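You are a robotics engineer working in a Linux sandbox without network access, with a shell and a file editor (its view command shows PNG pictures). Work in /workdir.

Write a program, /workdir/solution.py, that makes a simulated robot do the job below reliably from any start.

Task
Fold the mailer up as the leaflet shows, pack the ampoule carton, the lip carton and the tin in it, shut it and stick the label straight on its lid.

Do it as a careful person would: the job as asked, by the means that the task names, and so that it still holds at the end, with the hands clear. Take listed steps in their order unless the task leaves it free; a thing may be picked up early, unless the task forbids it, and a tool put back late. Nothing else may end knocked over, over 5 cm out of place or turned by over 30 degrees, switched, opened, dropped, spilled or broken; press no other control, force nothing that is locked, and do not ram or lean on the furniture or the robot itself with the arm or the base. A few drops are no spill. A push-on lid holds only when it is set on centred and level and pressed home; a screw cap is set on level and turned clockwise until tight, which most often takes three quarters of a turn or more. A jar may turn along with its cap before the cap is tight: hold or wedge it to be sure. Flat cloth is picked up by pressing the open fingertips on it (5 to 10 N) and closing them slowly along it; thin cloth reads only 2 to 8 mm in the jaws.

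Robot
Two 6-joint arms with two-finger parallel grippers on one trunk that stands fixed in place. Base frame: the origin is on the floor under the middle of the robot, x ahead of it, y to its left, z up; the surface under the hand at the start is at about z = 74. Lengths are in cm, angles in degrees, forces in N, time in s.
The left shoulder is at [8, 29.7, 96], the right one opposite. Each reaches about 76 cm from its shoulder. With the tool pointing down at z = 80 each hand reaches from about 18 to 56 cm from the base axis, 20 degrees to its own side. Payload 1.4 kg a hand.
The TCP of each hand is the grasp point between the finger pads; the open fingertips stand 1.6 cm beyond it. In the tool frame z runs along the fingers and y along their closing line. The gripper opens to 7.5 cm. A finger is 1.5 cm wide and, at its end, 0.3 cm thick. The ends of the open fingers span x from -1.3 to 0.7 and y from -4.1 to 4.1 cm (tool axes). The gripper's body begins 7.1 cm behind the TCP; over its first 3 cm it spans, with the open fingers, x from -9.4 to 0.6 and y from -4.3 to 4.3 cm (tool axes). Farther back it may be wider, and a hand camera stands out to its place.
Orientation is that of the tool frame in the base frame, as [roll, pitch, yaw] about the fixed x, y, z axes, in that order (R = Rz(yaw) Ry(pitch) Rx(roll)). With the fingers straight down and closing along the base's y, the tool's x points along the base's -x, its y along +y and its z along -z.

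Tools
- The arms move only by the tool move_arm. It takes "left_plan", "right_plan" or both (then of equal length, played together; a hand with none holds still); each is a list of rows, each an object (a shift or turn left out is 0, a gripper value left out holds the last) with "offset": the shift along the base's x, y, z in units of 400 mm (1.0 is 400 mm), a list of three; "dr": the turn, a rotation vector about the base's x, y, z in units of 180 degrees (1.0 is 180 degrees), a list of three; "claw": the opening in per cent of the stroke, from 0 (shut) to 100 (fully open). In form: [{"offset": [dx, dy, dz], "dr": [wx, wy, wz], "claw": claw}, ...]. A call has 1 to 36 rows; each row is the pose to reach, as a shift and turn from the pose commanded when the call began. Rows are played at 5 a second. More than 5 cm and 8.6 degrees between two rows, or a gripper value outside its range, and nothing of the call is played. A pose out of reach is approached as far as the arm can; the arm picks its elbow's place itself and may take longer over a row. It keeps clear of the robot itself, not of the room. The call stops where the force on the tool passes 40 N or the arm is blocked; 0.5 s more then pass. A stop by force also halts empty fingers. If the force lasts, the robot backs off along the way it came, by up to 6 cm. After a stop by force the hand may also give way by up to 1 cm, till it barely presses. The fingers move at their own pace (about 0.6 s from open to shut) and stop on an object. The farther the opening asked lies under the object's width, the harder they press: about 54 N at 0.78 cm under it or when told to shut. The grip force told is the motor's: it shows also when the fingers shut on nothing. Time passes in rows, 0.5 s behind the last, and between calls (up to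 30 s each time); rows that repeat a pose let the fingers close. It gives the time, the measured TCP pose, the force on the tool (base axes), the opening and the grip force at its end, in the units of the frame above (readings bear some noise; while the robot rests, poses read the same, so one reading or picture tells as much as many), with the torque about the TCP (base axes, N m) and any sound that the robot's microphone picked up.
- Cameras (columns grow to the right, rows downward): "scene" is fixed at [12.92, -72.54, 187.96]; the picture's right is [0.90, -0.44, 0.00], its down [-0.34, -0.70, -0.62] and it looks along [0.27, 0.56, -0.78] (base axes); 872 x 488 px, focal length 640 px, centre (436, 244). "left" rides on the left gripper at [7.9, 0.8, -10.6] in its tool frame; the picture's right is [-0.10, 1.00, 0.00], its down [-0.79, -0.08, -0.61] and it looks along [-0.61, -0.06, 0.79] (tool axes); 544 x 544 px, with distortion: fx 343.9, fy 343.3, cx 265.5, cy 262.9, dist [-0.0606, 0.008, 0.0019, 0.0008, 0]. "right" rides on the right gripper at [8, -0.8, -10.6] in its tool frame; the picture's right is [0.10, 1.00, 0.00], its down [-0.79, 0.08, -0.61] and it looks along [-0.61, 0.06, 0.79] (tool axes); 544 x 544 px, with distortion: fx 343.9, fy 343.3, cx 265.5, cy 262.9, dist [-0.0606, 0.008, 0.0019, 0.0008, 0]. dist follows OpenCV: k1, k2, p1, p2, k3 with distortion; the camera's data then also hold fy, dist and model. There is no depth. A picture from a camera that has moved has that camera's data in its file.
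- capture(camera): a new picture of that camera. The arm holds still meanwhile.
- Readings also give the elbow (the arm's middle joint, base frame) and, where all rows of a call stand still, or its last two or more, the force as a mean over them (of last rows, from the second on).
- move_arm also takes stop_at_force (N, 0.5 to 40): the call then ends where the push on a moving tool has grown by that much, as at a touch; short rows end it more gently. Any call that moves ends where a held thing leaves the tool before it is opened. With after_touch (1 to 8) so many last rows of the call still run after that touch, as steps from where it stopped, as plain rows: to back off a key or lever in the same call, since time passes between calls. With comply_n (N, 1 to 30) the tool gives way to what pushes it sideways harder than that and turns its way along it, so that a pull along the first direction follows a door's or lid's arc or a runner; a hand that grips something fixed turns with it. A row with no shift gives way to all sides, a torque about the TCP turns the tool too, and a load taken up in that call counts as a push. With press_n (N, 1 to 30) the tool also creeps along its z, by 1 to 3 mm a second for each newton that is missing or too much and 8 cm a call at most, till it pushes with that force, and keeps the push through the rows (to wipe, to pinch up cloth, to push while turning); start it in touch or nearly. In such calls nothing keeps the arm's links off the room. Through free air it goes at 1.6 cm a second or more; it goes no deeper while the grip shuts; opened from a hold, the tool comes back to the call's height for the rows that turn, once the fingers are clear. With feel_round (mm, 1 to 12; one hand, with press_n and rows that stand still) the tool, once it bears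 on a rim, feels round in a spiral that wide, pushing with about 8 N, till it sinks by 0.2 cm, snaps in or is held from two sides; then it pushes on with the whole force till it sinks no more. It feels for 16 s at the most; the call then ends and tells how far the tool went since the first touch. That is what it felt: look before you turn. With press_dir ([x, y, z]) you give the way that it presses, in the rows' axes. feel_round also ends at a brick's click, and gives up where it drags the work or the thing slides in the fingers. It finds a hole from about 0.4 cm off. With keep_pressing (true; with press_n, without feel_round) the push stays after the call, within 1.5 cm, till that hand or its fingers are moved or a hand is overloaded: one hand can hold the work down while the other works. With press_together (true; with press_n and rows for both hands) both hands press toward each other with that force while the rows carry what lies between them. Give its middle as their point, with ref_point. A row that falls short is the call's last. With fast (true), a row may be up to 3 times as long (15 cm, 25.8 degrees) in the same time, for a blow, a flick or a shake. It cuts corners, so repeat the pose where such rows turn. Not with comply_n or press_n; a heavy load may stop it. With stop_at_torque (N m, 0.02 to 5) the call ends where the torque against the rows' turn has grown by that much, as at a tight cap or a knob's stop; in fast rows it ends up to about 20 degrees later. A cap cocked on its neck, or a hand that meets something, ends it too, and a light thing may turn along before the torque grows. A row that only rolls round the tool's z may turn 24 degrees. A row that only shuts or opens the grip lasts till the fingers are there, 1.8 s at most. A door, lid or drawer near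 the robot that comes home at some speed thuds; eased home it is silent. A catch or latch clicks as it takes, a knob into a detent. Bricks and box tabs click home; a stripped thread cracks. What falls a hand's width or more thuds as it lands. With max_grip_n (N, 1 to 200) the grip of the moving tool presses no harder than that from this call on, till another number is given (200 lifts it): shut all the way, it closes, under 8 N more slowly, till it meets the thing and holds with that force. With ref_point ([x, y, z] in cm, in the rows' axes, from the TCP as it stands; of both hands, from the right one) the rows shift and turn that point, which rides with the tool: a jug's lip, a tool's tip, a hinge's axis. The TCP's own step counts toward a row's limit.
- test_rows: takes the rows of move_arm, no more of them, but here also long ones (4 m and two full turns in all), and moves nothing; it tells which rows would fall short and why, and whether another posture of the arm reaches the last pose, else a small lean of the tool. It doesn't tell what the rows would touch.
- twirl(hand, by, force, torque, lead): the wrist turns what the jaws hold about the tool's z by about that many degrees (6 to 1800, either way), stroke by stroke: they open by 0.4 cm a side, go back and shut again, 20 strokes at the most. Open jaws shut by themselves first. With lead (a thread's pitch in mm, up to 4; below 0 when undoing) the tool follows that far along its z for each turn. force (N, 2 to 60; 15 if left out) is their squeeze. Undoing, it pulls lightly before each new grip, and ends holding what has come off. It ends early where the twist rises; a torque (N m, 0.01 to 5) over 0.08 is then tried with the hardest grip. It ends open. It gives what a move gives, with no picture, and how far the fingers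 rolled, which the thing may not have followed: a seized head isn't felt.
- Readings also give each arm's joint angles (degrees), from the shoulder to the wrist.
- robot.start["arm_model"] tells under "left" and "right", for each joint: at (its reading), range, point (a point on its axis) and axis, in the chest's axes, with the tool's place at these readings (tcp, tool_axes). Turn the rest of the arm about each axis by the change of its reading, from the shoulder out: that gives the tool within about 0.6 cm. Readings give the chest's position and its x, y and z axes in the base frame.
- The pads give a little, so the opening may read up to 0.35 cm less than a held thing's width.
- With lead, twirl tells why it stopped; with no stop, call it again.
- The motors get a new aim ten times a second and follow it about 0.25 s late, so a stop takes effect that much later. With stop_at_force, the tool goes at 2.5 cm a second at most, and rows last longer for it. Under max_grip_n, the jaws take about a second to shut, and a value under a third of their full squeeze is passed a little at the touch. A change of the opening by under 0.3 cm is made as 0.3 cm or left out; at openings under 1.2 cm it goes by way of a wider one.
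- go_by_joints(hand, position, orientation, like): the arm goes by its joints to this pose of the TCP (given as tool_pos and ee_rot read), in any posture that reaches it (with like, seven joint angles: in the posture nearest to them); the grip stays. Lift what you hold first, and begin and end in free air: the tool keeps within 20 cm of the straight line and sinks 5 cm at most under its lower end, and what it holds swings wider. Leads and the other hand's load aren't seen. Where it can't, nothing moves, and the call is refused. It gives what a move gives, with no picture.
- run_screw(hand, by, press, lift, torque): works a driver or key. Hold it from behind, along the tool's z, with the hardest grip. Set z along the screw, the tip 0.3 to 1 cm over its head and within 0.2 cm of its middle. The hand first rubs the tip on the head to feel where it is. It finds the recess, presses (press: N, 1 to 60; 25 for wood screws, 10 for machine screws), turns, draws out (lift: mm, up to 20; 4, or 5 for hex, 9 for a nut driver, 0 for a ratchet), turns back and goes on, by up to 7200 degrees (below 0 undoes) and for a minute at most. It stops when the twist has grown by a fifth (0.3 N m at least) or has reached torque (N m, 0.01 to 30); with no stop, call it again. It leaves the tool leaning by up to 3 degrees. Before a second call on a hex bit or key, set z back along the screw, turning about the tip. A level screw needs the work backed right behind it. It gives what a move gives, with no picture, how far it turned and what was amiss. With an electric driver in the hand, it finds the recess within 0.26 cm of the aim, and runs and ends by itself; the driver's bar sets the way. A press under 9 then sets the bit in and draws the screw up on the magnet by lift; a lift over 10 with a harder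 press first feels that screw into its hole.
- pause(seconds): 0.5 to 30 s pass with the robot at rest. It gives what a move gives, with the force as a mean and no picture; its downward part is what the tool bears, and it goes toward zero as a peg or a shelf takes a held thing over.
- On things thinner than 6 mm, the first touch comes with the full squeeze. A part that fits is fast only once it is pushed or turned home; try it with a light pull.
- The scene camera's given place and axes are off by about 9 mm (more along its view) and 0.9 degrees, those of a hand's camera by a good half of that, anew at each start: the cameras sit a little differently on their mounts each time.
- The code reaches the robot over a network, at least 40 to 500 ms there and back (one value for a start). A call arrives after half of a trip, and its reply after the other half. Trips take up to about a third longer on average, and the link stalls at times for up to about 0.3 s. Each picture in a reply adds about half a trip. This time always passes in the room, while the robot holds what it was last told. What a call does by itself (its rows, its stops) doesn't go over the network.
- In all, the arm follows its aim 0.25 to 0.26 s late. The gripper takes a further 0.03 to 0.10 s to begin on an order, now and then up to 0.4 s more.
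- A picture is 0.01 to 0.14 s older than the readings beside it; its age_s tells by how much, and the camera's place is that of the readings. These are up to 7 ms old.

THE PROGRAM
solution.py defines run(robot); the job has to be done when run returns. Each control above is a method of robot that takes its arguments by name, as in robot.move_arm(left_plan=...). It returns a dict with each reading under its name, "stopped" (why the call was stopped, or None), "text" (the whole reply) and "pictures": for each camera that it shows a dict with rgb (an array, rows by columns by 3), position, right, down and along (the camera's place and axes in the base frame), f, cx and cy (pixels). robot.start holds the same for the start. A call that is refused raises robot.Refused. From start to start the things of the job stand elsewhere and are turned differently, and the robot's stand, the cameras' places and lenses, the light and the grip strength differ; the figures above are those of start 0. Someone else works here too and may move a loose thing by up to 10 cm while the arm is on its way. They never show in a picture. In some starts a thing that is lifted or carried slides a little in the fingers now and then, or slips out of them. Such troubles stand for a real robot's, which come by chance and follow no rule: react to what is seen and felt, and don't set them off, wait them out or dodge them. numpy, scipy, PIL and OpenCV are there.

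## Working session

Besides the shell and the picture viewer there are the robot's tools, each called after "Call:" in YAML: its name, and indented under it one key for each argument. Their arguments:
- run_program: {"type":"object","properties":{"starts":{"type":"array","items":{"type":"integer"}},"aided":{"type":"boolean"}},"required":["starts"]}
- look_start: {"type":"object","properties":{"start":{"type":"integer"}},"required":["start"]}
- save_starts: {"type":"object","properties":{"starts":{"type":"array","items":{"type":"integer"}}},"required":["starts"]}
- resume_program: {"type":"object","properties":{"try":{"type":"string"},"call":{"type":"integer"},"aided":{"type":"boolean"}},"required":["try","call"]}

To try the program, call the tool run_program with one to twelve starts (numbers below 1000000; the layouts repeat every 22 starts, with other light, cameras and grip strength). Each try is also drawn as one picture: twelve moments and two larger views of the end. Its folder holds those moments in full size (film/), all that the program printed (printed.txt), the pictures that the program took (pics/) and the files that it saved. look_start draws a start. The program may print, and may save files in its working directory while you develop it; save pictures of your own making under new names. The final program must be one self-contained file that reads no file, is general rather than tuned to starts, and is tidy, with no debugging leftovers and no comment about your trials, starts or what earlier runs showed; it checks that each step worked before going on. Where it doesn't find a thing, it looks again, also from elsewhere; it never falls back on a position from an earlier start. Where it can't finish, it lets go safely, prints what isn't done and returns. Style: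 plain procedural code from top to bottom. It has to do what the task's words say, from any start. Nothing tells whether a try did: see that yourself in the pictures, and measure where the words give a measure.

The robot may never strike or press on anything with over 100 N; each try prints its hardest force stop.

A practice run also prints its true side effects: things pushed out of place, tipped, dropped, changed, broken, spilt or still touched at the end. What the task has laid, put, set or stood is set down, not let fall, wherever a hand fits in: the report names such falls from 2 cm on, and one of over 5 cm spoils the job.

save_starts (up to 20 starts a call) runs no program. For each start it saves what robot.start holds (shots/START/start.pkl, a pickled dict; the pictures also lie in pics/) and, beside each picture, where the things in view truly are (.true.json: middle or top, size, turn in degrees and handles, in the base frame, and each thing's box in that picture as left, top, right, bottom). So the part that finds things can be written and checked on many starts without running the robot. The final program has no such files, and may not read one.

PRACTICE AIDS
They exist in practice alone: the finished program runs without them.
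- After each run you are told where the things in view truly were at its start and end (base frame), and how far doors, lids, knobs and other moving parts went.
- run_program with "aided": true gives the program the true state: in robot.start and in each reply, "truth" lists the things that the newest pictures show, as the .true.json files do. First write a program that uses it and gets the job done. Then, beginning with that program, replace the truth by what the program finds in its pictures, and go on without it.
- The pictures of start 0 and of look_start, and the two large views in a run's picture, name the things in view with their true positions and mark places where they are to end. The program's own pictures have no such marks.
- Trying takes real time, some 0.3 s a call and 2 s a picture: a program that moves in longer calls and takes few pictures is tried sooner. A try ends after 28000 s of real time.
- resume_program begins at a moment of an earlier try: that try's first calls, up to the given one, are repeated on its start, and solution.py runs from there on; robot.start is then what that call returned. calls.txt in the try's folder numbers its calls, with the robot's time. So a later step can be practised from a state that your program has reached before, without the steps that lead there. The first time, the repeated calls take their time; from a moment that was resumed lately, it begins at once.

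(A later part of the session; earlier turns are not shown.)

```bash
cd /workdir; cat src/30_vision.py; cat src/44_ears.py
```

```text
# ---------------------------------------------------------------- pictures

# The table's colour, as the logarithms of red and of blue over green.
WOOD = np.array([0.15, -0.37])
FINGER_END = np.array([(-1.2, 0, -0.95), (-0.6, 0, 0), (0.5, 0, 0), (0.5, 0.3, 0), (0.5, 0.62, -1.3)])


def smoothed(image, sigma):
    return cv2.GaussianBlur(image, (0, 0), sigma)


def disc(radius):
    return cv2.getStructuringElement(cv2.MORPH_ELLIPSE, (2 * radius + 1,) * 2)


def view_of(hand, data):
    """A hand camera's picture without distortion, with its pixels sorted by colour."""
    given, wanted = (np.array([[data['f'], 0, data['cx']], [0, fy, data['cy']], [0, 0, 1]]) for fy in (data['fy'], data['f']))
    rgb = smoothed(cv2.undistort(data['rgb'], given, np.array(data['dist']), None, wanted).astype(np.float32), 1.2) + 2
    view = SimpleNamespace(hand=hand, rgb=rgb, bright=rgb.max(2), f=data['f'], centre=np.array([data['cx'], data['cy']]),
                           read={side: reading(side) for side in HANDS}, given=np.array(data['position']),
                           given_axes=Rotation.from_matrix(np.column_stack([data['right'], data['down'], data['along']])).as_matrix())
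    lit, chroma = view.bright > 35, np.log(rgb[..., ::2] / rgb[..., 1:2])
    wood = (view.bright > 55) & (length(chroma - WOOD) < 0.2)
    if wood.mean() > 0.1:
        S.cast[hand] = np.median(chroma[wood], 0) - WOOD
    warm, cool = (chroma - S.cast[hand]).transpose(2, 0, 1)
    view.colours = {'card': lit & (warm + cool > 0.15) & (warm > 0.17) & (warm < 0.85),
                    'wood': (view.bright > 45) & (warm + cool < -0.07) & (cool < -0.2) & (warm > 0.05),
                    'white': (view.bright > 90) & (abs(warm) < 0.17) & (abs(cool + 0.04) < 0.18),
                    'grey': (warm < 0.17) & (cool > -0.17),
                    'ampoule carton': lit & (cool - warm > 0.3) & (cool > 0.12),
                    'lip carton': lit & (warm > 0.65) & (cool > -0.15),
                    'tin': lit & (warm < -0.12) & (cool < -0.2)}
    place_camera(view)
    add_card_marks(view)
    return view


def place_camera(view):
    """Corrects the camera's given place by all that is known of the arm's error."""
    read = view.read[view.hand]
    view.tips = as_true(view.hand, read)
    turn = view.tips.R @ read.R.T
    view.eye = view.tips.p + turn @ (view.given - read.p) + view.tips.R @ S.mount[view.hand], turn @ view.given_axes


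def eye_of(view, error):
    """The camera's place and axes if the fingertips are shifted and turned by this much more."""
    turn = turned(error[3:6])
    return view.tips.p + error[:3] + turn @ (view.eye[0] - view.tips.p), turn @ view.eye[1]


def rays_of(view, eye, pixels):
    return np.c_[(pixels - view.centre) / view.f, np.ones(len(pixels))] @ eye[1].T


def projected(view, eye, points):
    """Pixels and depths."""
    local = (points - eye[0]) @ eye[1]
    return view.centre + view.f * local[:, :2] / np.maximum(local[:, 2:], 0.5), local[:, 2]


def on_level(view, pixels, height):
    rays = rays_of(view, view.eye, pixels)
    return view.eye[0] + rays * (TABLE + height - view.eye[0][2]) / np.minimum(rays[:, 2:], -0.02)


def in_sight(view, pixels):
    """Which of these pixels lie in the picture and surely do not show the robot."""
    rays = rays_of(view, view.eye, pixels)
    rays /= length(rays)[:, None]
    clear = ((pixels > 3) & (pixels < np.array(view.bright.shape[::-1]) - 4)).all(1)
    for hand, read in view.read.items():
        centres, radii = arm_balls(hand, joints_of(hand, [read]), [read.gap], S.error[hand])
        centres, radii = centres[0] - view.eye[0], radii + (0.55 if hand == view.hand else 1.2)
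        apart = length(centres) > radii + 0.3
        clear &= (rays @ centres[apart].T < np.sqrt(length(centres[apart]) ** 2 - radii[apart] ** 2)).all(1)
    return clear


def at_pixels(image, pixels):
    columns, rows = np.clip(np.round(pixels).astype(int), 0, np.array(image.shape[1::-1]) - 1).T
    return image[rows, columns]


def mount_error(view):
    """How far a hand's camera sits from its given place, in tool axes, from the outline of the open fingertips."""
    tips, eye = view.tips, view.eye
    points, normals = [], []
    for side in (-1, 1):
        corners = tips.p + (FINGER_END * (1, side, 1) + side * tips.gap / 2 * Y) @ tips.R.T
        pixels = projected(view, eye, corners)[0]
        for k in range(len(corners) - 1):
            normal = (pixels[k + 1] - pixels[k])[::-1] * (1, -1)
            points += [*np.linspace(corners[k], corners[k + 1], 8)[1:-1]]
            normals += [normal / length(normal) * np.sign(normal @ (pixels[k] - pixels.mean(0)))] * 6
    shade, best = np.log(view.bright), np.zeros(3)
    for step in (0.09, 0.02):
        shifts = best + step * np.array([*product(range(-14, 15), range(-14, 15), range(-16, 17, 2))]) @ eye[1].T
        pixels = projected(view, eye, (points - shifts[:, None]).reshape(-1, 3))[0].reshape(len(shifts), -1, 2)
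        outer, inner = (cv2.remap(shade, np.float32(pixels + side * np.array(normals)), None, cv2.INTER_LINEAR) for side in (2, -2))
        contrast = np.minimum((np.exp(outer - inner) - 1) / (np.exp(outer - inner) + 1), 0.9)
        best, found = shifts[contrast.mean(1).argmax()], contrast[contrast.mean(1).argmax()]
    return S.mount[view.hand] + best @ tips.R if np.percentile(found, 15) > 0.15 else None


def without_print(view):
    """The card in a picture, without the small patches of its colour that lie on white, as on the leaflet."""
    card = view.colours['card']
    count, labels = cv2.connectedComponents(card.astype(np.uint8))
    around = cv2.dilate(labels.astype(np.float32), disc(5)).astype(int)
    area, white, wood = (np.bincount(around[mask], minlength=count) for mask in (card, view.colours['white'], view.colours['wood']))
    return card & ((white <= wood) | (area > 0.3 * area.max()))[labels]


def add_card_marks(view):
    """Adds the card's edges (pixels and outward normals) and a grid of pixels that show card or bare table."""
    pink = smoothed(view.rgb @ np.float32([1, -2, 1]), 0.8)
    scale = 125 / np.maximum(cv2.dilate(pink, disc(4)), 14)
    slopes = [cv2.Sobel(pink, cv2.CV_32F, *order) * scale for order in ((1, 0), (0, 1))]
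    pixels = np.argwhere(cv2.Canny(*(slope.astype(np.int16) for slope in slopes), 60, 110, L2gradient=True))[::2, ::-1].astype(float)
    normals = -np.column_stack([at_pixels(slope, pixels) for slope in slopes])
    normals /= length(normals)[:, None]
    card = without_print(view)
    keep = at_pixels(card, pixels - 2 * normals) & at_pixels(card, pixels - 4 * normals) & in_sight(view, pixels)
    pixels, normals = pixels[keep], normals[keep]
    both = at_pixels(card, pixels + 3 * normals) & at_pixels(card, pixels + 6 * normals)
    view.edges, view.normals = np.vstack([pixels, pixels[both]]), np.vstack([normals, -normals[both]])
    grid = np.mgrid[4:card.shape[1]:8, 4:card.shape[0]:8].reshape(2, -1).T.astype(float)
    grid = grid[(at_pixels(card, grid) | at_pixels(view.colours['wood'], grid)) & in_sight(view, grid)]
    view.grid, view.on_card = grid, at_pixels(card, grid)


# ---------------------------------------------------------------- fitting the mailer to a picture

NAMES = list(PANELS)
CELL, CORNER = 0.05, np.array([-26, -14])


def flat_map():
    """The flat blank as a map that holds the number of the panel at each place, or -1."""
    image = np.full((900, 1040), -1, np.int16)
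    for number, outline in [*enumerate(panel.outline for panel in PANELS.values()), *((-1, slot) for slot in SLOTS)]:
        cv2.fillPoly(image, [np.round(8 * (outline - CORNER) / CELL).astype(np.int32)], number, shift=3)
    return image


FLAT_MAP = flat_map()


def panel_at(points):
    return at_pixels(FLAT_MAP, (points - CORNER) / CELL)


def rim_samples():
    """Points round the panels: panel, place, direction along the rim, and the panel beyond if it is a hinge."""
    rows = []
    for outline in [panel.outline for panel in PANELS.values()] + SLOTS:
        for a, b in zip(outline, np.roll(outline, -1, 0)):
            count = int(np.ceil(length(b - a) / 0.3))
            points = a + np.outer((np.arange(count) + 0.5) / count, b - a)
            for along in ((b - a) / length(b - a), (a - b) / length(b - a)):
                left = 0.09 * np.array([-along[1], along[0]])
                rows += [(inside, *p, *along, beyond) for p, inside, beyond in zip(points, panel_at(points + left), panel_at(points - left))
                         if inside >= 0 and inside != beyond]
    rows = np.unique(np.round(rows, 3), axis=0)
    return SimpleNamespace(panel=rows[:, 0].astype(int), place=rows[:, 1:3], along=rows[:, 3:5], beyond=rows[:, 5].astype(int))


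def hangs_on(name, root):
    return name == root or name is not None and hangs_on(PANELS[name].parent, root)


RIM = rim_samples()
CARRIED_BY = np.array([[hangs_on(name, root) for root in NAMES[1:]] for name in NAMES])
HINGES = np.array([[(*panel.hinge, 0), np.cross(panel.runs, Z)] for panel in PANELS.values()])


def posed(state, origin):
    """The panels' axes and origins, and the camera's place in each panel's frame. A state is the camera's error, the pose and the folds."""
    frames = panel_frames(dict(zip(NAMES[1:], state[9:])))
    axes = about(Z, state[8]) @ np.array([frames[name][0] for name in NAMES])
    origins = placed(state[6:9], [frames[name][1] for name in NAMES])
    return axes, origins, np.einsum('pij,pi->pj', axes, origin - origins)


def first_hit(axes, seen_from, rays):
    """After how many of its lengths each ray meets the card."""
    local = rays @ axes
    rise = np.where(abs(local[..., 2]) < 1e-6, 1e-6, local[..., 2])
    reach = (np.sign(seen_from[:, 2:]) * CARD / 2 - seen_from[:, 2:]) / rise
    met = panel_at((seen_from[:, None, :2] + reach[..., None] * local[..., :2]).reshape(-1, 2)).reshape(reach.shape)
    return np.where((met == np.arange(len(NAMES))[:, None]) & (reach > 0), reach, np.inf).min(0)


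def visible_rim(view, state):
    """The edges that the camera should see: pixels, outward normals, and how far they move outward with the state."""
    eye = eye_of(view, state)
    axes, origins, seen_from = posed(state, eye[0])
    face = np.sign(seen_from[:, 2])
    points = np.einsum('nij,nj->ni', axes[RIM.panel], np.c_[RIM.place, face[RIM.panel] * CARD / 2]) + origins[RIM.panel]
    pixels, depth = projected(view, eye, points)
    fold = state[8 + np.maximum(RIM.panel, RIM.beyond)]
    keep = (RIM.beyond < 0) | (abs(fold) > 25) & ((face[RIM.panel] * fold < 0) | (face[RIM.beyond] * fold < 0))
    keep &= (depth > 1.5) & (abs(pixels - view.centre) < 1.15 * view.centre).all(1)
    keep[keep] = first_hit(axes, seen_from, points[keep] - eye[0]) > 1 - 0.4 / depth[keep]
    points, pixels, depth, panel = points[keep], pixels[keep], depth[keep], RIM.panel[keep]
    outward = face[panel, None] * np.cross(np.einsum('nij,nj->ni', axes[panel, :, :2], RIM.along[keep]), eye[0] - points)
    normals = outward @ eye[1][:, :2]
    slope = outward * (view.f / depth / length(normals))[:, None]

    def turning(pivots):
        return np.radians(np.cross(points - pivots, slope))
    hinge_points, hinge_axes = np.einsum('pij,pkj->kpi', axes, HINGES)[:, 1:]
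    folding = np.einsum('pni,pi->np', turning((hinge_points + origins[1:])[:, None]), hinge_axes) * CARRIED_BY[panel]
    moves = np.c_[-slope, -turning(view.tips.p + state[:3]), slope[:, :2], turning(origins[0])[:, 2], folding]
    return pixels, normals / length(normals)[:, None], moves


def matched(view, state, scale):
    """For each edge in the picture: how far it lies outside its partner on the model, its weight, and the partner's moves."""
    pixels, normals, moves = visible_rim(view, state)
    if len(pixels) == 0 or len(view.edges) == 0:
        return np.zeros(0), np.zeros(0), np.zeros((0, len(state)))
    reach = 2.5 * scale + 6
    distance, partner = cKDTree(np.c_[pixels, reach * normals]).query(np.c_[view.edges, reach * view.normals])
    misses = ((view.edges - pixels[partner]) * normals[partner]).sum(1)
    return misses, 1 / (1 + (misses / scale) ** 2 + (distance / reach) ** 4) ** 2, moves[partner]


def stray_share(view, state):
    """The card that is seen outside the model and the table that is seen inside it, as a share of the card seen."""
    eye = eye_of(view, state)
    axes, _, seen_from = posed(state, eye[0])
    covered = np.isfinite(first_hit(axes, seen_from, rays_of(view, eye, view.grid)))
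    return (covered != view.on_card).sum() / max(view.on_card.sum(), 1)


def fitted(view, start, doubt, scales=(32, 32, 22, 16, 11, 8, 6, 4, 3, 2, 2)):
    """Moves the model's edges onto the picture's, from coarse to fine. Doubts are covariances."""
    state, held = start.copy(), np.linalg.inv(doubt)
    for scale in scales:
        misses, weights, moves = matched(view, state, scale)
        pull = moves.T * weights / (3 * scale) ** 2
        information = pull @ moves + held
        state += np.linalg.solve(information, pull @ misses + held @ (start - state))
    share, stray = weights.sum() / max(len(weights), 60), stray_share(view, state)
    return SimpleNamespace(state=state, doubt=np.linalg.inv(information), share=share, stray=stray, merit=share - stray)


# ---------------------------------------------------------------- folding flaps that stand

def lead_round(hand, ways):
    """Goes along waypoints whose push is a mere direction, never far ahead of the flap, with the force that it is felt to need.

    The hand that holds the mailer pushes against it.
    """
    def finger(way):
        return way.p + np.sign(ways[0].R[:, 1] @ ways[0].push) * way.gap / 2 * way.R[:, 1]
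    holder, force, left = S.aim[OTHER[hand]], 0.0, ways
    for _ in range(22):
        push = force * left[0].push
        together({hand: [left[:4][-1]._replace(push=push)],
                  OTHER[hand]: [holder._replace(push=holder.push - 0.8 * push * (1, 1, 0))]}, 1.5)
        here = finger(as_true(hand, reading(hand)))
        before, left = len(left), list(dropwhile(lambda way: (here - finger(way)) @ way.push > 0, ways))
        if len(left) < 3:
            return
        force = np.clip(felt(hand) @ left[0].push + 1.3 * (len(left) >= before), 0, 13)


def pinch_fold_ways(hand, hinge, runs, toward, R, radius, start, end=140, depth=0.0):
    """One open finger leads a standing flap round its hinge. Both then press it flat at this depth from the hinge, if any."""
    def way(angle, push=0.0, behind=0.5, room=1.0, radius=radius):
        (c, s), radius = cos_sin(angle), min(radius, np.interp(angle, (30, 90), (radius, 4.2)))
        height = radius * s - behind * c
        gap = (max(height, 0.6) if angle < 90 else height) + room
        return at(hand, hinge + runs * (radius * c + behind * s) + toward * height, R, gap, push * (toward * c - runs * s), toward)

    def off(near):
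        return shifted(near, -6.5 * near.R[:, 2])
    first = min(start, 20) - 20
    entry = way(first, behind=1.3, room=2.2)
    parts = SimpleNamespace(enter=[off(entry), entry], carry=[way(angle, 1) for angle in np.arange(end, first + 15, -4)[::-1]])
    if depth:
        parts.close = [way(145, room=0.15)]
        parts.shut = [at(hand, hinge - depth * runs + 0.15 * toward, R)]
        parts.leave = [way(150, room=0.3, radius=depth + 0.5), way(130, radius=depth + 0.8), way(110), way(90, behind=1.0)]
    else:
        parts.close = [way(100)]
        parts.leave = [way(80), way(55, behind=1.0)]
    parts.leave.append(off(parts.leave[-1]))
    return parts


def pinch_fold(hand, ways, pressed=0.0):
    holder = S.aim[OTHER[hand]]
    stroke(hand, ways.enter, cm=2.5, settle=0)
    lead_round(hand, ways.carry)
    together({hand: ways.close, OTHER[hand]: [holder]})
    if pressed:
        stroke(hand, ways.shut, settle=round(5 * pressed), max_grip_n=40)


def fold_front_ear(hand):
    make_room(unfit_for_front_ears, unfit_for_back_ears, unfit_for_left_wall)
    name = hand + ' front ear'

    def make(lean, forward):
        hinge = np.array([EAR_U + 0.3, -FLOOR_V - 0.15, 2.6])
        return pinch_fold_ways(hand, hinge, X, Y, tool(lean, forward, spin=90), 3.6, min(S.folds[name], -20), depth=2.7)
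    chosen = choose(hand, lambda **choice: joined(make(**choice)), obstacles(without=[name, 'front wall']), None,
                    lean=(28, 20, 12), forward=(6, 0))
    S.unsure = [name, 'front wall']
    hold_front_wall(OTHER[hand], joined(make(**chosen)))
    look(hand)
    ways = make(**chosen)
    pinch_fold(hand, ways, pressed=1.0)
    stroke(hand, ways.leave, max_grip_n=200)
    look(hand, {name: (-30, 10, 50, 92)})
    release(OTHER[hand])


def fold_back_ear(hand):
    """The ear is folded flat on the lying back wall, so that it springs back to upright."""
    def far(pose):
        return far_off(pose, hand, (16, 8.5), 52) + 2 * far_off(pose, OTHER[hand], (4, 4), 53)
    name, flap = hand + ' back ear', Flap(np.array([EAR_U, 8.5, 0]), X, 5.1)
    postures = [tool(0, forward, yaw) for yaw in (0, 15, 25) for forward in (8, 15, 22)]
    make_room(far, unfit_for_back_ears, unfit_for_left_wall,
              strokes=[(hand, [joined(pry_ways(hand, flap, R)) + joined(scoop_ways(hand, flap, R, (35, 40))) for R in postures[::2]])])
    chosen = choose(hand, lambda **choice: joined(scoop_ways(hand, flap, **choice)), obstacles(without=[name]), None,
                    R=postures, leans=[(45, 45), (35, 40), (25, 35)])
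    S.unsure = [name]
    pry_up(hand, name, flap, postures, [(3, 4), (5, 3.5)], joined(scoop_ways(hand, flap, **chosen)), [{name: 90}, {name: 130}])
    ways = scoop_ways(hand, flap, **chosen)
    stroke(hand, ways.enter[:1], cm=3, settle=0)
    stroke(hand, ways.enter[1:] + ways.carry, settle=8)
    stroke(hand, ways.leave, cm=1.8)
    look(hand, {name: (20, 55, 96)})
    let_go(OTHER[hand])
```

```bash
cd /workdir; cat src/35_look.py src/50_pack.py
```

```text
# ---------------------------------------------------------------- following the mailer

# What is estimated together: the errors of both arms and the mailer's pose. S.doubt is its covariance.
PARTS = {'left': slice(0, 12), 'right': slice(12, 24), 'mailer': slice(24, 27)}
ARM_SPREAD = np.array([0.8, 0.8, 1.2, 3.5, 2, 3.5, 1.1, 0.8, 0.5, 0.6, 0.7, 0.4])
POSTURE_SPREAD = np.array([0.1, 0.1, 0.1, 0.22, 0.22, 0.22, 0, 0, 0])
STILL, NUDGED, SHOVED, MOVED = (0.12, 0.12, 0.3), (1, 1, 4), (2.5, 2.5, 9), (8, 8, 25)


def picture(hand):
    return view_of(hand, S.robot.capture(camera=hand)['pictures'][hand])


def bearing(hand, read):
    """How the error of fingertips that read like this, and the mailer's pose, depend on what is estimated."""
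    q, tips = joints_of(hand, [read]), as_true(hand, read)
    p, R = tip_poses(hand, q + 0.01 * np.eye(6), S.error[hand])
    slopes = np.zeros((9, 27))
    slopes[:6, PARTS[hand]] = np.c_[np.c_[p - tips.p, turn_between(tips.R, R)].T / 0.01, np.eye(6)]
    slopes[6:, PARTS['mailer']] = np.eye(3)
    return slopes


def first_doubt():
    """The joints may be off by degrees, but the resting fingertips only by millimetres."""
    doubt = np.diag(np.r_[ARM_SPREAD, ARM_SPREAD, MOVED] ** 2)
    slopes = np.vstack([bearing(hand, reading(hand))[:3] for hand in HANDS])
    return doubt - doubt @ slopes.T @ np.linalg.solve(slopes @ doubt @ slopes.T + 0.35 ** 2 * np.eye(6), slopes @ doubt)


def best_fit(view, poses, guesses, spread):
    """Fits the mailer from each of these poses, and then from each guess at a fold."""
    place_camera(view)
    fit = SimpleNamespace(view=view, slopes=bearing(view.hand, view.read[view.hand]), all_doubt=S.doubt + np.diag(np.r_[np.zeros(24), spread] ** 2))
    fit.prior = fit.slopes @ fit.all_doubt @ fit.slopes.T + np.diag(POSTURE_SPREAD ** 2)
    doubt = np.diag(np.r_[np.zeros(9), [14 if name in guesses else 3 for name in NAMES[1:]]] ** 2)
    doubt[:9, :9] = fit.prior

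    def tried(pose, folds, **options):
        result = fitted(view, np.r_[np.zeros(6), pose, [folds[name] for name in NAMES[1:]]], doubt, **options)
        return result.merit, pose, folds, result
    folds = {**S.folds, **{name: angles[0] for name, angles in guesses.items()}}
    if len(poses) > 3:
        rough = sorted((tried(pose, folds, scales=(45, 32, 22, 14, 9)) for pose in poses), key=lambda t: -t[0])
        poses = [result.state[6:9] for *_, result in rough[:3]]
    best = max((tried(pose, folds) for pose in poses), key=lambda t: t[0])
    for name, angles in guesses.items():
        rival = max([best] + [tried(best[1], {**best[2], name: angle}) for angle in angles[1:]], key=lambda t: t[0])
        best = rival if rival[0] > best[0] + 0.012 else best
    vars(fit).update(vars(best[3]), pose=best[1], guessed=list(guesses))
    return fit


def learn(fit):
    """Takes a fit over into the estimates, if it explains its picture."""
    if fit.stray > 0.2 or fit.share < (0.3 if fit.stray > 0.05 else 0.15):
        return False
    gain = fit.all_doubt @ fit.slopes.T @ np.linalg.inv(fit.prior)
    change = gain @ (fit.state[:9] - np.r_[np.zeros(6), fit.pose])
    S.doubt = fit.all_doubt - gain @ (fit.prior - fit.doubt[:9, :9]) @ gain.T
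    S.mailer = np.r_[fit.state[6:8], wrap(fit.state[8] + 90) - 90]
    for hand in HANDS:
        aim = as_read(hand, S.aim[hand])
        S.error[hand] = S.error[hand] + change[PARTS[hand]]
        S.aim[hand] = as_true(hand, aim)
    for name, angle, variance in zip(NAMES[1:], fit.state[9:], np.diag(fit.doubt)[9:]):
        if name in fit.guessed or variance < 2:
            S.folds[name] = angle
    place_camera(fit.view)
    return True


def look(hand, guesses=None, spread=NUDGED):
    """Takes a picture and brings the mailer's pose and folds up to date.

    Guesses are angles that folds may have; the first holds unless the picture speaks for another.
    A picture that shows little of the mailer need only agree with what is known.
    """
    view = picture(hand)
    for allowed in (spread, SHOVED):
        fit = best_fit(view, [S.mailer], guesses or {}, allowed)
        if learn(fit) or not guesses and fit.stray < 0.08 and len(view.edges) > 40:
            return view
    raise Failed('the mailer is not as expected')


# ---------------------------------------------------------------- finding the other things

# Length, width and height, in the order of packing.
GOODS = {'ampoule carton': (11.5, 5.2, 1.6), 'lip carton': (8.5, 4.6, 1.6), 'tin': (5.6, 5.6, 1.7)}
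TRAY_FLOOR = 0.4
LABEL_HALF = np.array([3.0, 4.0])


def block(long, wide, low, high):
    return np.array([*product((-long / 2, long / 2), (-wide / 2, wide / 2), (low, high))])


LABEL_CORNERS, FEEDER_CORNERS = block(*2 * LABEL_HALF, -0.005, 0.005), block(12, 10.5, 0, FEEDER_TOP)
# How far ahead of its own middle the feeder holds the label out.
LABEL_FED = 4.3


def patches(mask, least=150, thinnest=1):
    """The outlines of the patches in a mask, largest first."""
    mask = cv2.morphologyEx(cv2.morphologyEx(mask.astype(np.uint8), cv2.MORPH_OPEN, disc(1)), cv2.MORPH_CLOSE, disc(4))
    cv2.drawContours(mask, cv2.findContours(mask, cv2.RETR_EXTERNAL, cv2.CHAIN_APPROX_NONE)[0], -1, 1, cv2.FILLED)
    contours = cv2.findContours(cv2.morphologyEx(mask, cv2.MORPH_OPEN, disc(thinnest)), cv2.RETR_EXTERNAL, cv2.CHAIN_APPROX_NONE)[0]
    return [c[:, 0].astype(float) for c in sorted(contours, key=cv2.contourArea, reverse=True) if cv2.contourArea(c) > least]


def outside_of(corners, pixels):
    """How many pixels each of these lies outside the convex hull of the corners."""
    hull = corners[cv2.convexHull(np.float32(corners), returnPoints=False)[:, 0]]
    normals = (np.roll(hull, -1, 0) - hull)[:, ::-1] * (1, -1)
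    normals /= np.maximum(length(normals), 1e-9)[:, None]
    return (pixels @ normals.T - (hull * normals).sum(1)).max(1) + 0.5


def own_outline(view, patch):
    """The points of a patch's outline that may be a convex body's own, and not those of print, glare or what hides it."""
    return patch[(outside_of(patch, patch) > -2) & in_sight(view, patch)]


def misses_of(view, corners, pixels):
    """How many pixels each of these lies off a convex body's outline. The body's sides may be too dark to tell."""
    shown = projected(view, view.eye, corners)[0]
    return np.maximum(outside_of(shown, pixels), 0) + np.minimum(outside_of(shown[1::2], pixels), 0)


def fitted_body(view, corners, patch):
    """The pose on the table of a convex body with this outline, and the share of a whole outline that bears it out.

    The corners are listed in pairs: one of the underside, and the one above it.
    """
    pixels, place = own_outline(view, patch), on_level(view, patch.mean(0)[None], corners[1, 2])[0]
    if len(pixels) < 30:
        return None, 0
    slack = max(2.2, 0.2 * view.f / length(place - view.eye[0]))

    def misses(pose):
        return misses_of(view, placed(pose, corners), pixels) * 2.2 / slack
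    fits = [least_squares(misses, (*place[:2], yaw), x_scale=(1, 1, 10), loss='soft_l1', max_nfev=20) for yaw in (0, 45, 90, 135)]
    pose = least_squares(misses, min(fits, key=lambda fit: fit.cost).x, x_scale=(1, 1, 10), loss='cauchy', max_nfev=20).x
    whole = cv2.arcLength(cv2.convexHull(np.float32(projected(view, view.eye, placed(pose, corners))[0])), True)
    return pose, ((abs(misses(pose)) < 2.2).sum() - (misses(pose) > 5).sum()) / (0.9 * whole)


def find_label(views):
    """The label is a white rectangle at the feeder's height, with the dark feeder round it. It faces the robot."""
    found = [(0.35, None)]
    inside, around = ([(u, v, FEEDER_TOP) for u, v in spots] for spots in (product((-2, 0, 2), (0, 2, 3)), product((-4.3, 4.3), (1, 3, 5.5))))
    for view, (least, thinnest) in product(views, ((90, 6), (125, 9), (160, 9))):
        for patch in patches(view.colours['white'] & (view.bright > least), 600, thinnest)[:5]:
            pose, share = fitted_body(view, LABEL_CORNERS + FEEDER_TOP * Z, patch)
            if share > 0.35 and length(pose[:2] - shoulder('right')[:2]) < 64:
                pose[2] = wrap(pose[2] + 90, 180) - 90
                light, dark = (np.median(at_pixels(view.bright, projected(view, view.eye, placed(pose, spots))[0])) for spots in (inside, around))
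                if dark < 0.6 * light:
                    found.append((share, pose))
    pose = max(found, key=lambda pair: pair[0])[1]
    if pose is not None:
        S.places['label'] = pose
        if 'feeder' not in S.places or length(S.places['feeder'][:2] - pose[:2]) > 6.5:
            S.places['feeder'] = np.r_[placed(pose, (0, LABEL_FED, 0))[:2], pose[2]]
    return pose is not None


def find_feeder(view):
    """The feeder is the grey block under the label."""
    rows, columns = np.array(view.bright.shape) // 4
    seen = in_sight(view, 4.0 * np.argwhere(np.ones((rows, columns)))[:, ::-1] + 1.5).reshape(rows, columns)
    middle = projected(view, view.eye, placed(S.places['label'], [FEEDER_TOP * Z]))[0]
    for patch in patches(view.colours['grey'] * cv2.resize(np.uint8(seen), view.bright.shape[::-1]), 3000, 5):
        if outside_of(patch, middle)[0] < 0:
            pose, share = fitted_body(view, FEEDER_CORNERS, patch)
            if share > 0.4:
                S.places['feeder'] = np.r_[pose[:2], wrap(pose[2] + 90, 180) - 90]
                return True
    return False


def body_of(name, level):
    long, wide, high = GOODS[name]
    if long > wide:
        return block(long, wide, level, level + high)
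    return np.array([(*np.multiply(cos_sin(angle), wide / 2), z) for angle in range(0, 360, 15) for z in (level, level + high)])


def find_good(views, name, level=TRAY_FLOOR):
    """The pose of one of the goods, told by its colour, or None. Glare may part it in two."""
    found = [(None, 0.4)]
    for view in views:
        parts = patches(view.colours[name])[:2]
        found += [fitted_body(view, body_of(name, level), patch) for patch in parts + [np.vstack(parts) for _ in parts[1:]]]
    return max(found, key=lambda pair: pair[1])[0]


# ---------------------------------------------------------------- looking over the table

# The table as a grid of square centimetres.
TABLE_CELLS = np.stack(np.meshgrid(np.arange(10, 100), np.arange(-70, 70), [TABLE]), -1)[:, :, 0]
# Where the hands look from: place of the right hand, and its lean, forward tilt, yaw and spin.
LOOKOUTS = [((33, -33, 26), (0, 6, 0, 0)), ((32, -15, 26), (15, 5, 10, 0)), ((36, -15, 22), (15, 0, 0, 90))]
FURTHER_LOOKOUTS = [((36, -46, 26), (0, 12, 0, 0)), ((36, -22, 30), (-15, 22, 0, 0))]


def map_table(views):
    """Finds the table's front edge, the places where something stands on it, and the room round them."""
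    cells = TABLE_CELLS.reshape(-1, 3)
    free, taken = np.zeros((2, len(cells)))
    for view in views:
        pixels, depth = projected(view, view.eye, cells)
        seen = in_sight(view, pixels) & (depth > 5)
        axes, _, seen_from = posed(np.r_[np.zeros(6), S.mailer, [S.folds[name] for name in NAMES[1:]]], view.eye[0])
        hidden = np.isfinite(first_hit(axes, seen_from, cells - view.eye[0]))
        wood = at_pixels(view.colours['wood'], pixels)
        free += seen & wood
        taken += seen & ~wood & ~hidden
    free, taken = (image.reshape(TABLE_CELLS.shape[:2]) for image in (free, taken))
    ahead = TABLE_CELLS[0, :, 0]
    bare = (free > 3 * taken)[25:-25].sum(0) > 0.6 * (free + taken > 0)[25:-25].sum(0) + 5
    S.edge = ahead[bare.argmax()]
    clutter = cv2.morphologyEx(np.uint8((taken > 4 * free) & (ahead > S.edge + 1)), cv2.MORPH_OPEN, np.ones((3, 3), np.uint8))
    S.clutter = TABLE_CELLS[clutter > 0]
    S.room = cv2.distanceTransform(1 - clutter, cv2.DIST_L2, 5) - cv2.distanceTransform(clutter, cv2.DIST_L2, 5) - 0.5 + clutter


def room_at(points):
    return at_pixels(S.room, points[:, :2] - TABLE_CELLS[0, 0, :2])


def search_poses(view):
    """Poses round the middle of the card in a picture, in all turns."""
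    height = mailer_points(S.folds)[:, 2].mean() - TABLE
    points = on_level(view, view.grid[view.on_card], height)
    middle = np.average(points, 0, length(points - view.eye[0]) ** 3)
    own = (mailer_points(S.folds).mean(0) - placed(S.mailer, np.zeros(3))) @ about(Z, S.mailer[2])
    return [np.r_[(middle - about(Z, yaw) @ own)[:2], yaw] for yaw in range(0, 360, 15)]


def look_from(lookouts):
    views = []
    for (x, y, z), posture in lookouts:
        arrive({hand: at(hand, (-y, x, z), tool(*posture), FULL_GAP * (hand not in S.held), pose=(0, 0, -90)) for hand in HANDS})
        views += [picture(hand) for hand in HANDS]
    return views


def find_mailer(views, unsure=()):
    """Searches these views for the mailer, and for the angles of unsure folds. Tells whether it was found.

    The view that shows the most of it comes first, and also has the last word on those folds.
    """
    found, views = False, sorted(views, key=lambda view: len(view.edges))
    for view in views[-1:] + views if unsure else views[::-1]:
        place_camera(view)
        if len(view.edges) > 150:
            guesses = {name: (S.folds[name], *range(-30 if 'ear' in name else 0, 121, 30)) for name in unsure}
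            fit = best_fit(view, [S.mailer], guesses, STILL if found else MOVED)
            if not found and fit.merit < 0.55:
                fit = max(fit, best_fit(view, search_poses(view), guesses, MOVED), key=lambda fit: fit.merit)
            found |= learn(fit)
    return found


def survey():
    """Looks over the table from several places. This also tells how far the hands and their cameras are off."""
    S.views = []
    for lookouts in (LOOKOUTS, FURTHER_LOOKOUTS):
        S.views += look_from(lookouts)
        for hand in HANDS:
            if not S.mount[hand].any():
                errors = [error for error in (mount_error(view) for view in S.views if view.hand == hand) if error is not None]
                S.mount[hand] = np.median(errors, 0) if errors else S.mount[hand]
        found = find_mailer(S.views, S.unsure)
        for view in S.views:
            place_camera(view)
        if found and (find_label([view for view in S.views if view.hand == 'right']) or 'label' in S.places):
            return map_table(S.views)
    raise Failed('the label is not to be seen' if found else 'the mailer is not to be seen')


# ---------------------------------------------------------------- packing

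STACK_V = 0.7


def stack_height():
    return CARD + sum(GOODS[name][2] for name in S.packed)


def inside_by(name, pose):
    """By how much one of the goods keeps within the room that the lid's flaps leave in the box."""
    u, v, _ = ((placed(pose, body_of(name, 0)) - placed(S.mailer, np.zeros(3))) @ about(Z, S.mailer[2])).T
    return min(8.6 - abs(u).max(), v.min() + 4.4, 5.9 - v.max())


def sighting(views, name):
    """Where these views show one of the goods, in the box or outside it: its pose and the height of its underside; or None."""
    for bottom in (stack_height(), TRAY_FLOOR):
        pose = find_good(views, name, bottom)
        if pose is not None and (inside_by(name, pose) > -3) == (bottom != TRAY_FLOOR):
            return pose, bottom
    return None


def search_for(name, views):
    seen = sighting(views, name)
    if not seen:
        arrive({'left': at('left', (4, -1, 17), tool(12, 0, 0, 90), FULL_GAP), 'right': parked('right', FULL_GAP)})
        seen = sighting([look('left')], name) or sighting(look_from(LOOKOUTS + FURTHER_LOOKOUTS), name)
    if not seen:
        raise Failed(f'the {name} is not to be seen')
    return seen


def on_thing(hand, pose, bottom, hold, tilt, gap, up=0.0, down=0.0):
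    """A waypoint with the fingers across a thing's width. The hold is the hand's lean and its place along the thing."""
    R = about(X, tilt) @ tool(hold[0], spin=90)
    place = (hold[1], -0.6 * up * np.tan(np.radians(tilt)), bottom + 0.3 + dip(R) + 2.4 * abs(R[2, 1]) + up)
    return at(hand, place, R, gap, (0, 0, -down), pose=pose)


def taking_ways(hand, name, pose, bottom, hold, turn, tilt):
    wide = min(GOODS[name][1] + 1.8, FULL_GAP)
    return [on_thing(hand, pose + (0, 0, turn), bottom, hold, tilt, gap, up)
            for gap, up in ((wide, 8), (wide, 2.2), (wide, 0), (0, 0), (0, 8.5))]


def laying_ways(hand, name, hold, turn, tilt):
    width, level = GOODS[name][1], stack_height()
    pose = np.array([*placed(S.mailer, (0, STACK_V, 0))[:2], S.mailer[2] + turn])
    return [on_thing(hand, pose, level, hold, tilt, gap, up, down) for gap, up, down in
            ((width, 9 - level, 0), (width, 1.2, 0), (width, -0.15, 2), (width + 0.8, 0, 0), (width + 0.8, 9.5 - level, 0))]


def plan_laying(hand, name, hold):
    """The least trouble that laying a thing in the box can be with this hold, and the turn and tilt for that."""
    long, wide = GOODS[name][:2]
    turns = (0, -10, 10, 180, 170, 190) if long > wide else (90, 270, 0, 180, 45, 315)
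    cloud, other = obstacles(without=['clutter']), swept(OTHER[hand], [parked(OTHER[hand], FULL_GAP)])
    return min((trouble(hand, laying_ways(hand, name, hold, turn, tilt), cloud, other) + 0.2 * abs(tilt) + 0.25 * abs(wrap(turn, 45)), turn, tilt)
               for turn, tilt in product(turns, (0, 6, -6, 12, -12)))


def plan_taking(name, pose, bottom):
    """The hand, the hold, and the turn and tilt for taking a thing, that are the least trouble from here into the box."""
    long, wide = GOODS[name][:2]
    cloud, options = obstacles(without=['clutter']), []
    for hand, hold in product(HANDS, product((25, 35, 45, 15, 0), {0, 0.33 * (long - wide)})):
        if hand == 'left' or min(options)[0] > 25:
            take = min((trouble(hand, taking_ways(hand, name, pose, bottom, hold, turn, tilt), cloud, None) + 0.6 * abs(tilt), turn, tilt)
                       for turn, tilt in product(range(0, 360, 180 if long > wide else 30), (0, 7, -7)))
            if take[0] < 1000:
                take = (take[0] + plan_laying(hand, name, hold)[0] + 0.5 * hold[1] + 0.02 * abs(hold[0] - 25), *take[1:])
            options.append((take[0], hand, hold, *take[1:]))
    if min(options)[0] >= 1000:
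        raise Failed(f'the {name} is out of reach')
    return min(options)[1:]


def take_good(name, pose, bottom):
    """Looks at the thing again from right above it, as it may have been moved, and picks it up."""
    long, wide = GOODS[name][:2]
    for _ in range(3):
        hand, hold, turn, tilt = plan_taking(name, pose, bottom)
        arrive({hand: taking_ways(hand, name, pose, bottom, hold, turn, tilt)[0], OTHER[hand]: parked(OTHER[hand], FULL_GAP)})
        seen = sighting([picture(hand)], name)
        if not seen:
            raise Failed(f'the {name} is no longer where it was')
        change, bottom = np.r_[seen[0][:2] - pose[:2], wrap(seen[0][2] - pose[2], 180) * (long > wide)], seen[1]
        pose = pose + change
        if (abs(change) < (2, 2, 8)).all():
            break
    ways = taking_ways(hand, name, pose, bottom, hold, turn, tilt)
    stroke(hand, ways[:2], cm=2.5, settle=0)
    stroke(hand, ways[2:3], cm=0.8)
    grip(hand, 0, force=22, wait=0.6)
    if abs(reading(hand).gap - wide) > 0.7:
        raise Failed(f'the {hand} hand missed the {name}')
    S.held[hand], S.taken_along = hold, ways
    S.load[hand] = np.c_[np.outer(np.linspace(-1, 1, 3) * (long - wide) / 2 - hold[1], about(Y, hold[0])[:, 0]), np.full(3, wide / 2)]
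    stroke(hand, ways[4:], cm=2, carrying=True)


def lost_good(hand):
    return reading(hand).gap < 3.6 or 'left the tool' in (S.reply.get('stopped') or '')


def lay_good(hand, name):
    hold = S.held[hand]
    turn, tilt = plan_laying(hand, name, hold)[1:]
    travel(hand, laying_ways(hand, name, hold, turn, tilt)[0]._replace(gap=0), carrying=True)
    look(hand)
    if lost_good(hand):
        raise Failed(f'the {name} slipped out of the {hand} hand')
    ways = laying_ways(hand, name, hold, turn, tilt)
    stroke(hand, [way._replace(gap=0) for way in ways[:2]], cm=2, carrying=True)
    stroke(hand, [ways[2]._replace(gap=0)], cm=0.5, settle=2, carrying=True)
    forget_load(hand)
    grip(hand, ways[3].gap)
    stroke(hand, ways[3:], cm=2)
    return look(hand)


def pack_next():
    """Lays the next of the goods on the stack in the box. Tells whether there was one left."""
    if len(S.packed) == len(GOODS):
        return False
    name = list(GOODS)[len(S.packed)]
    if not S.held:
        seen = search_for(name, S.views)
        if inside_by(name, seen[0]) > 0:
            S.packed.append(name)
            return True
        if not S.packed:
            make_room(unfit_for_lid)
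        take_good(name, *seen)
    if inside_by(name, search_for(name, [lay_good(next(iter(S.held)), name)])[0]) < 0:
        raise Failed(f'the {name} does not lie well in the box')
    S.packed.append(name)
    return True
```

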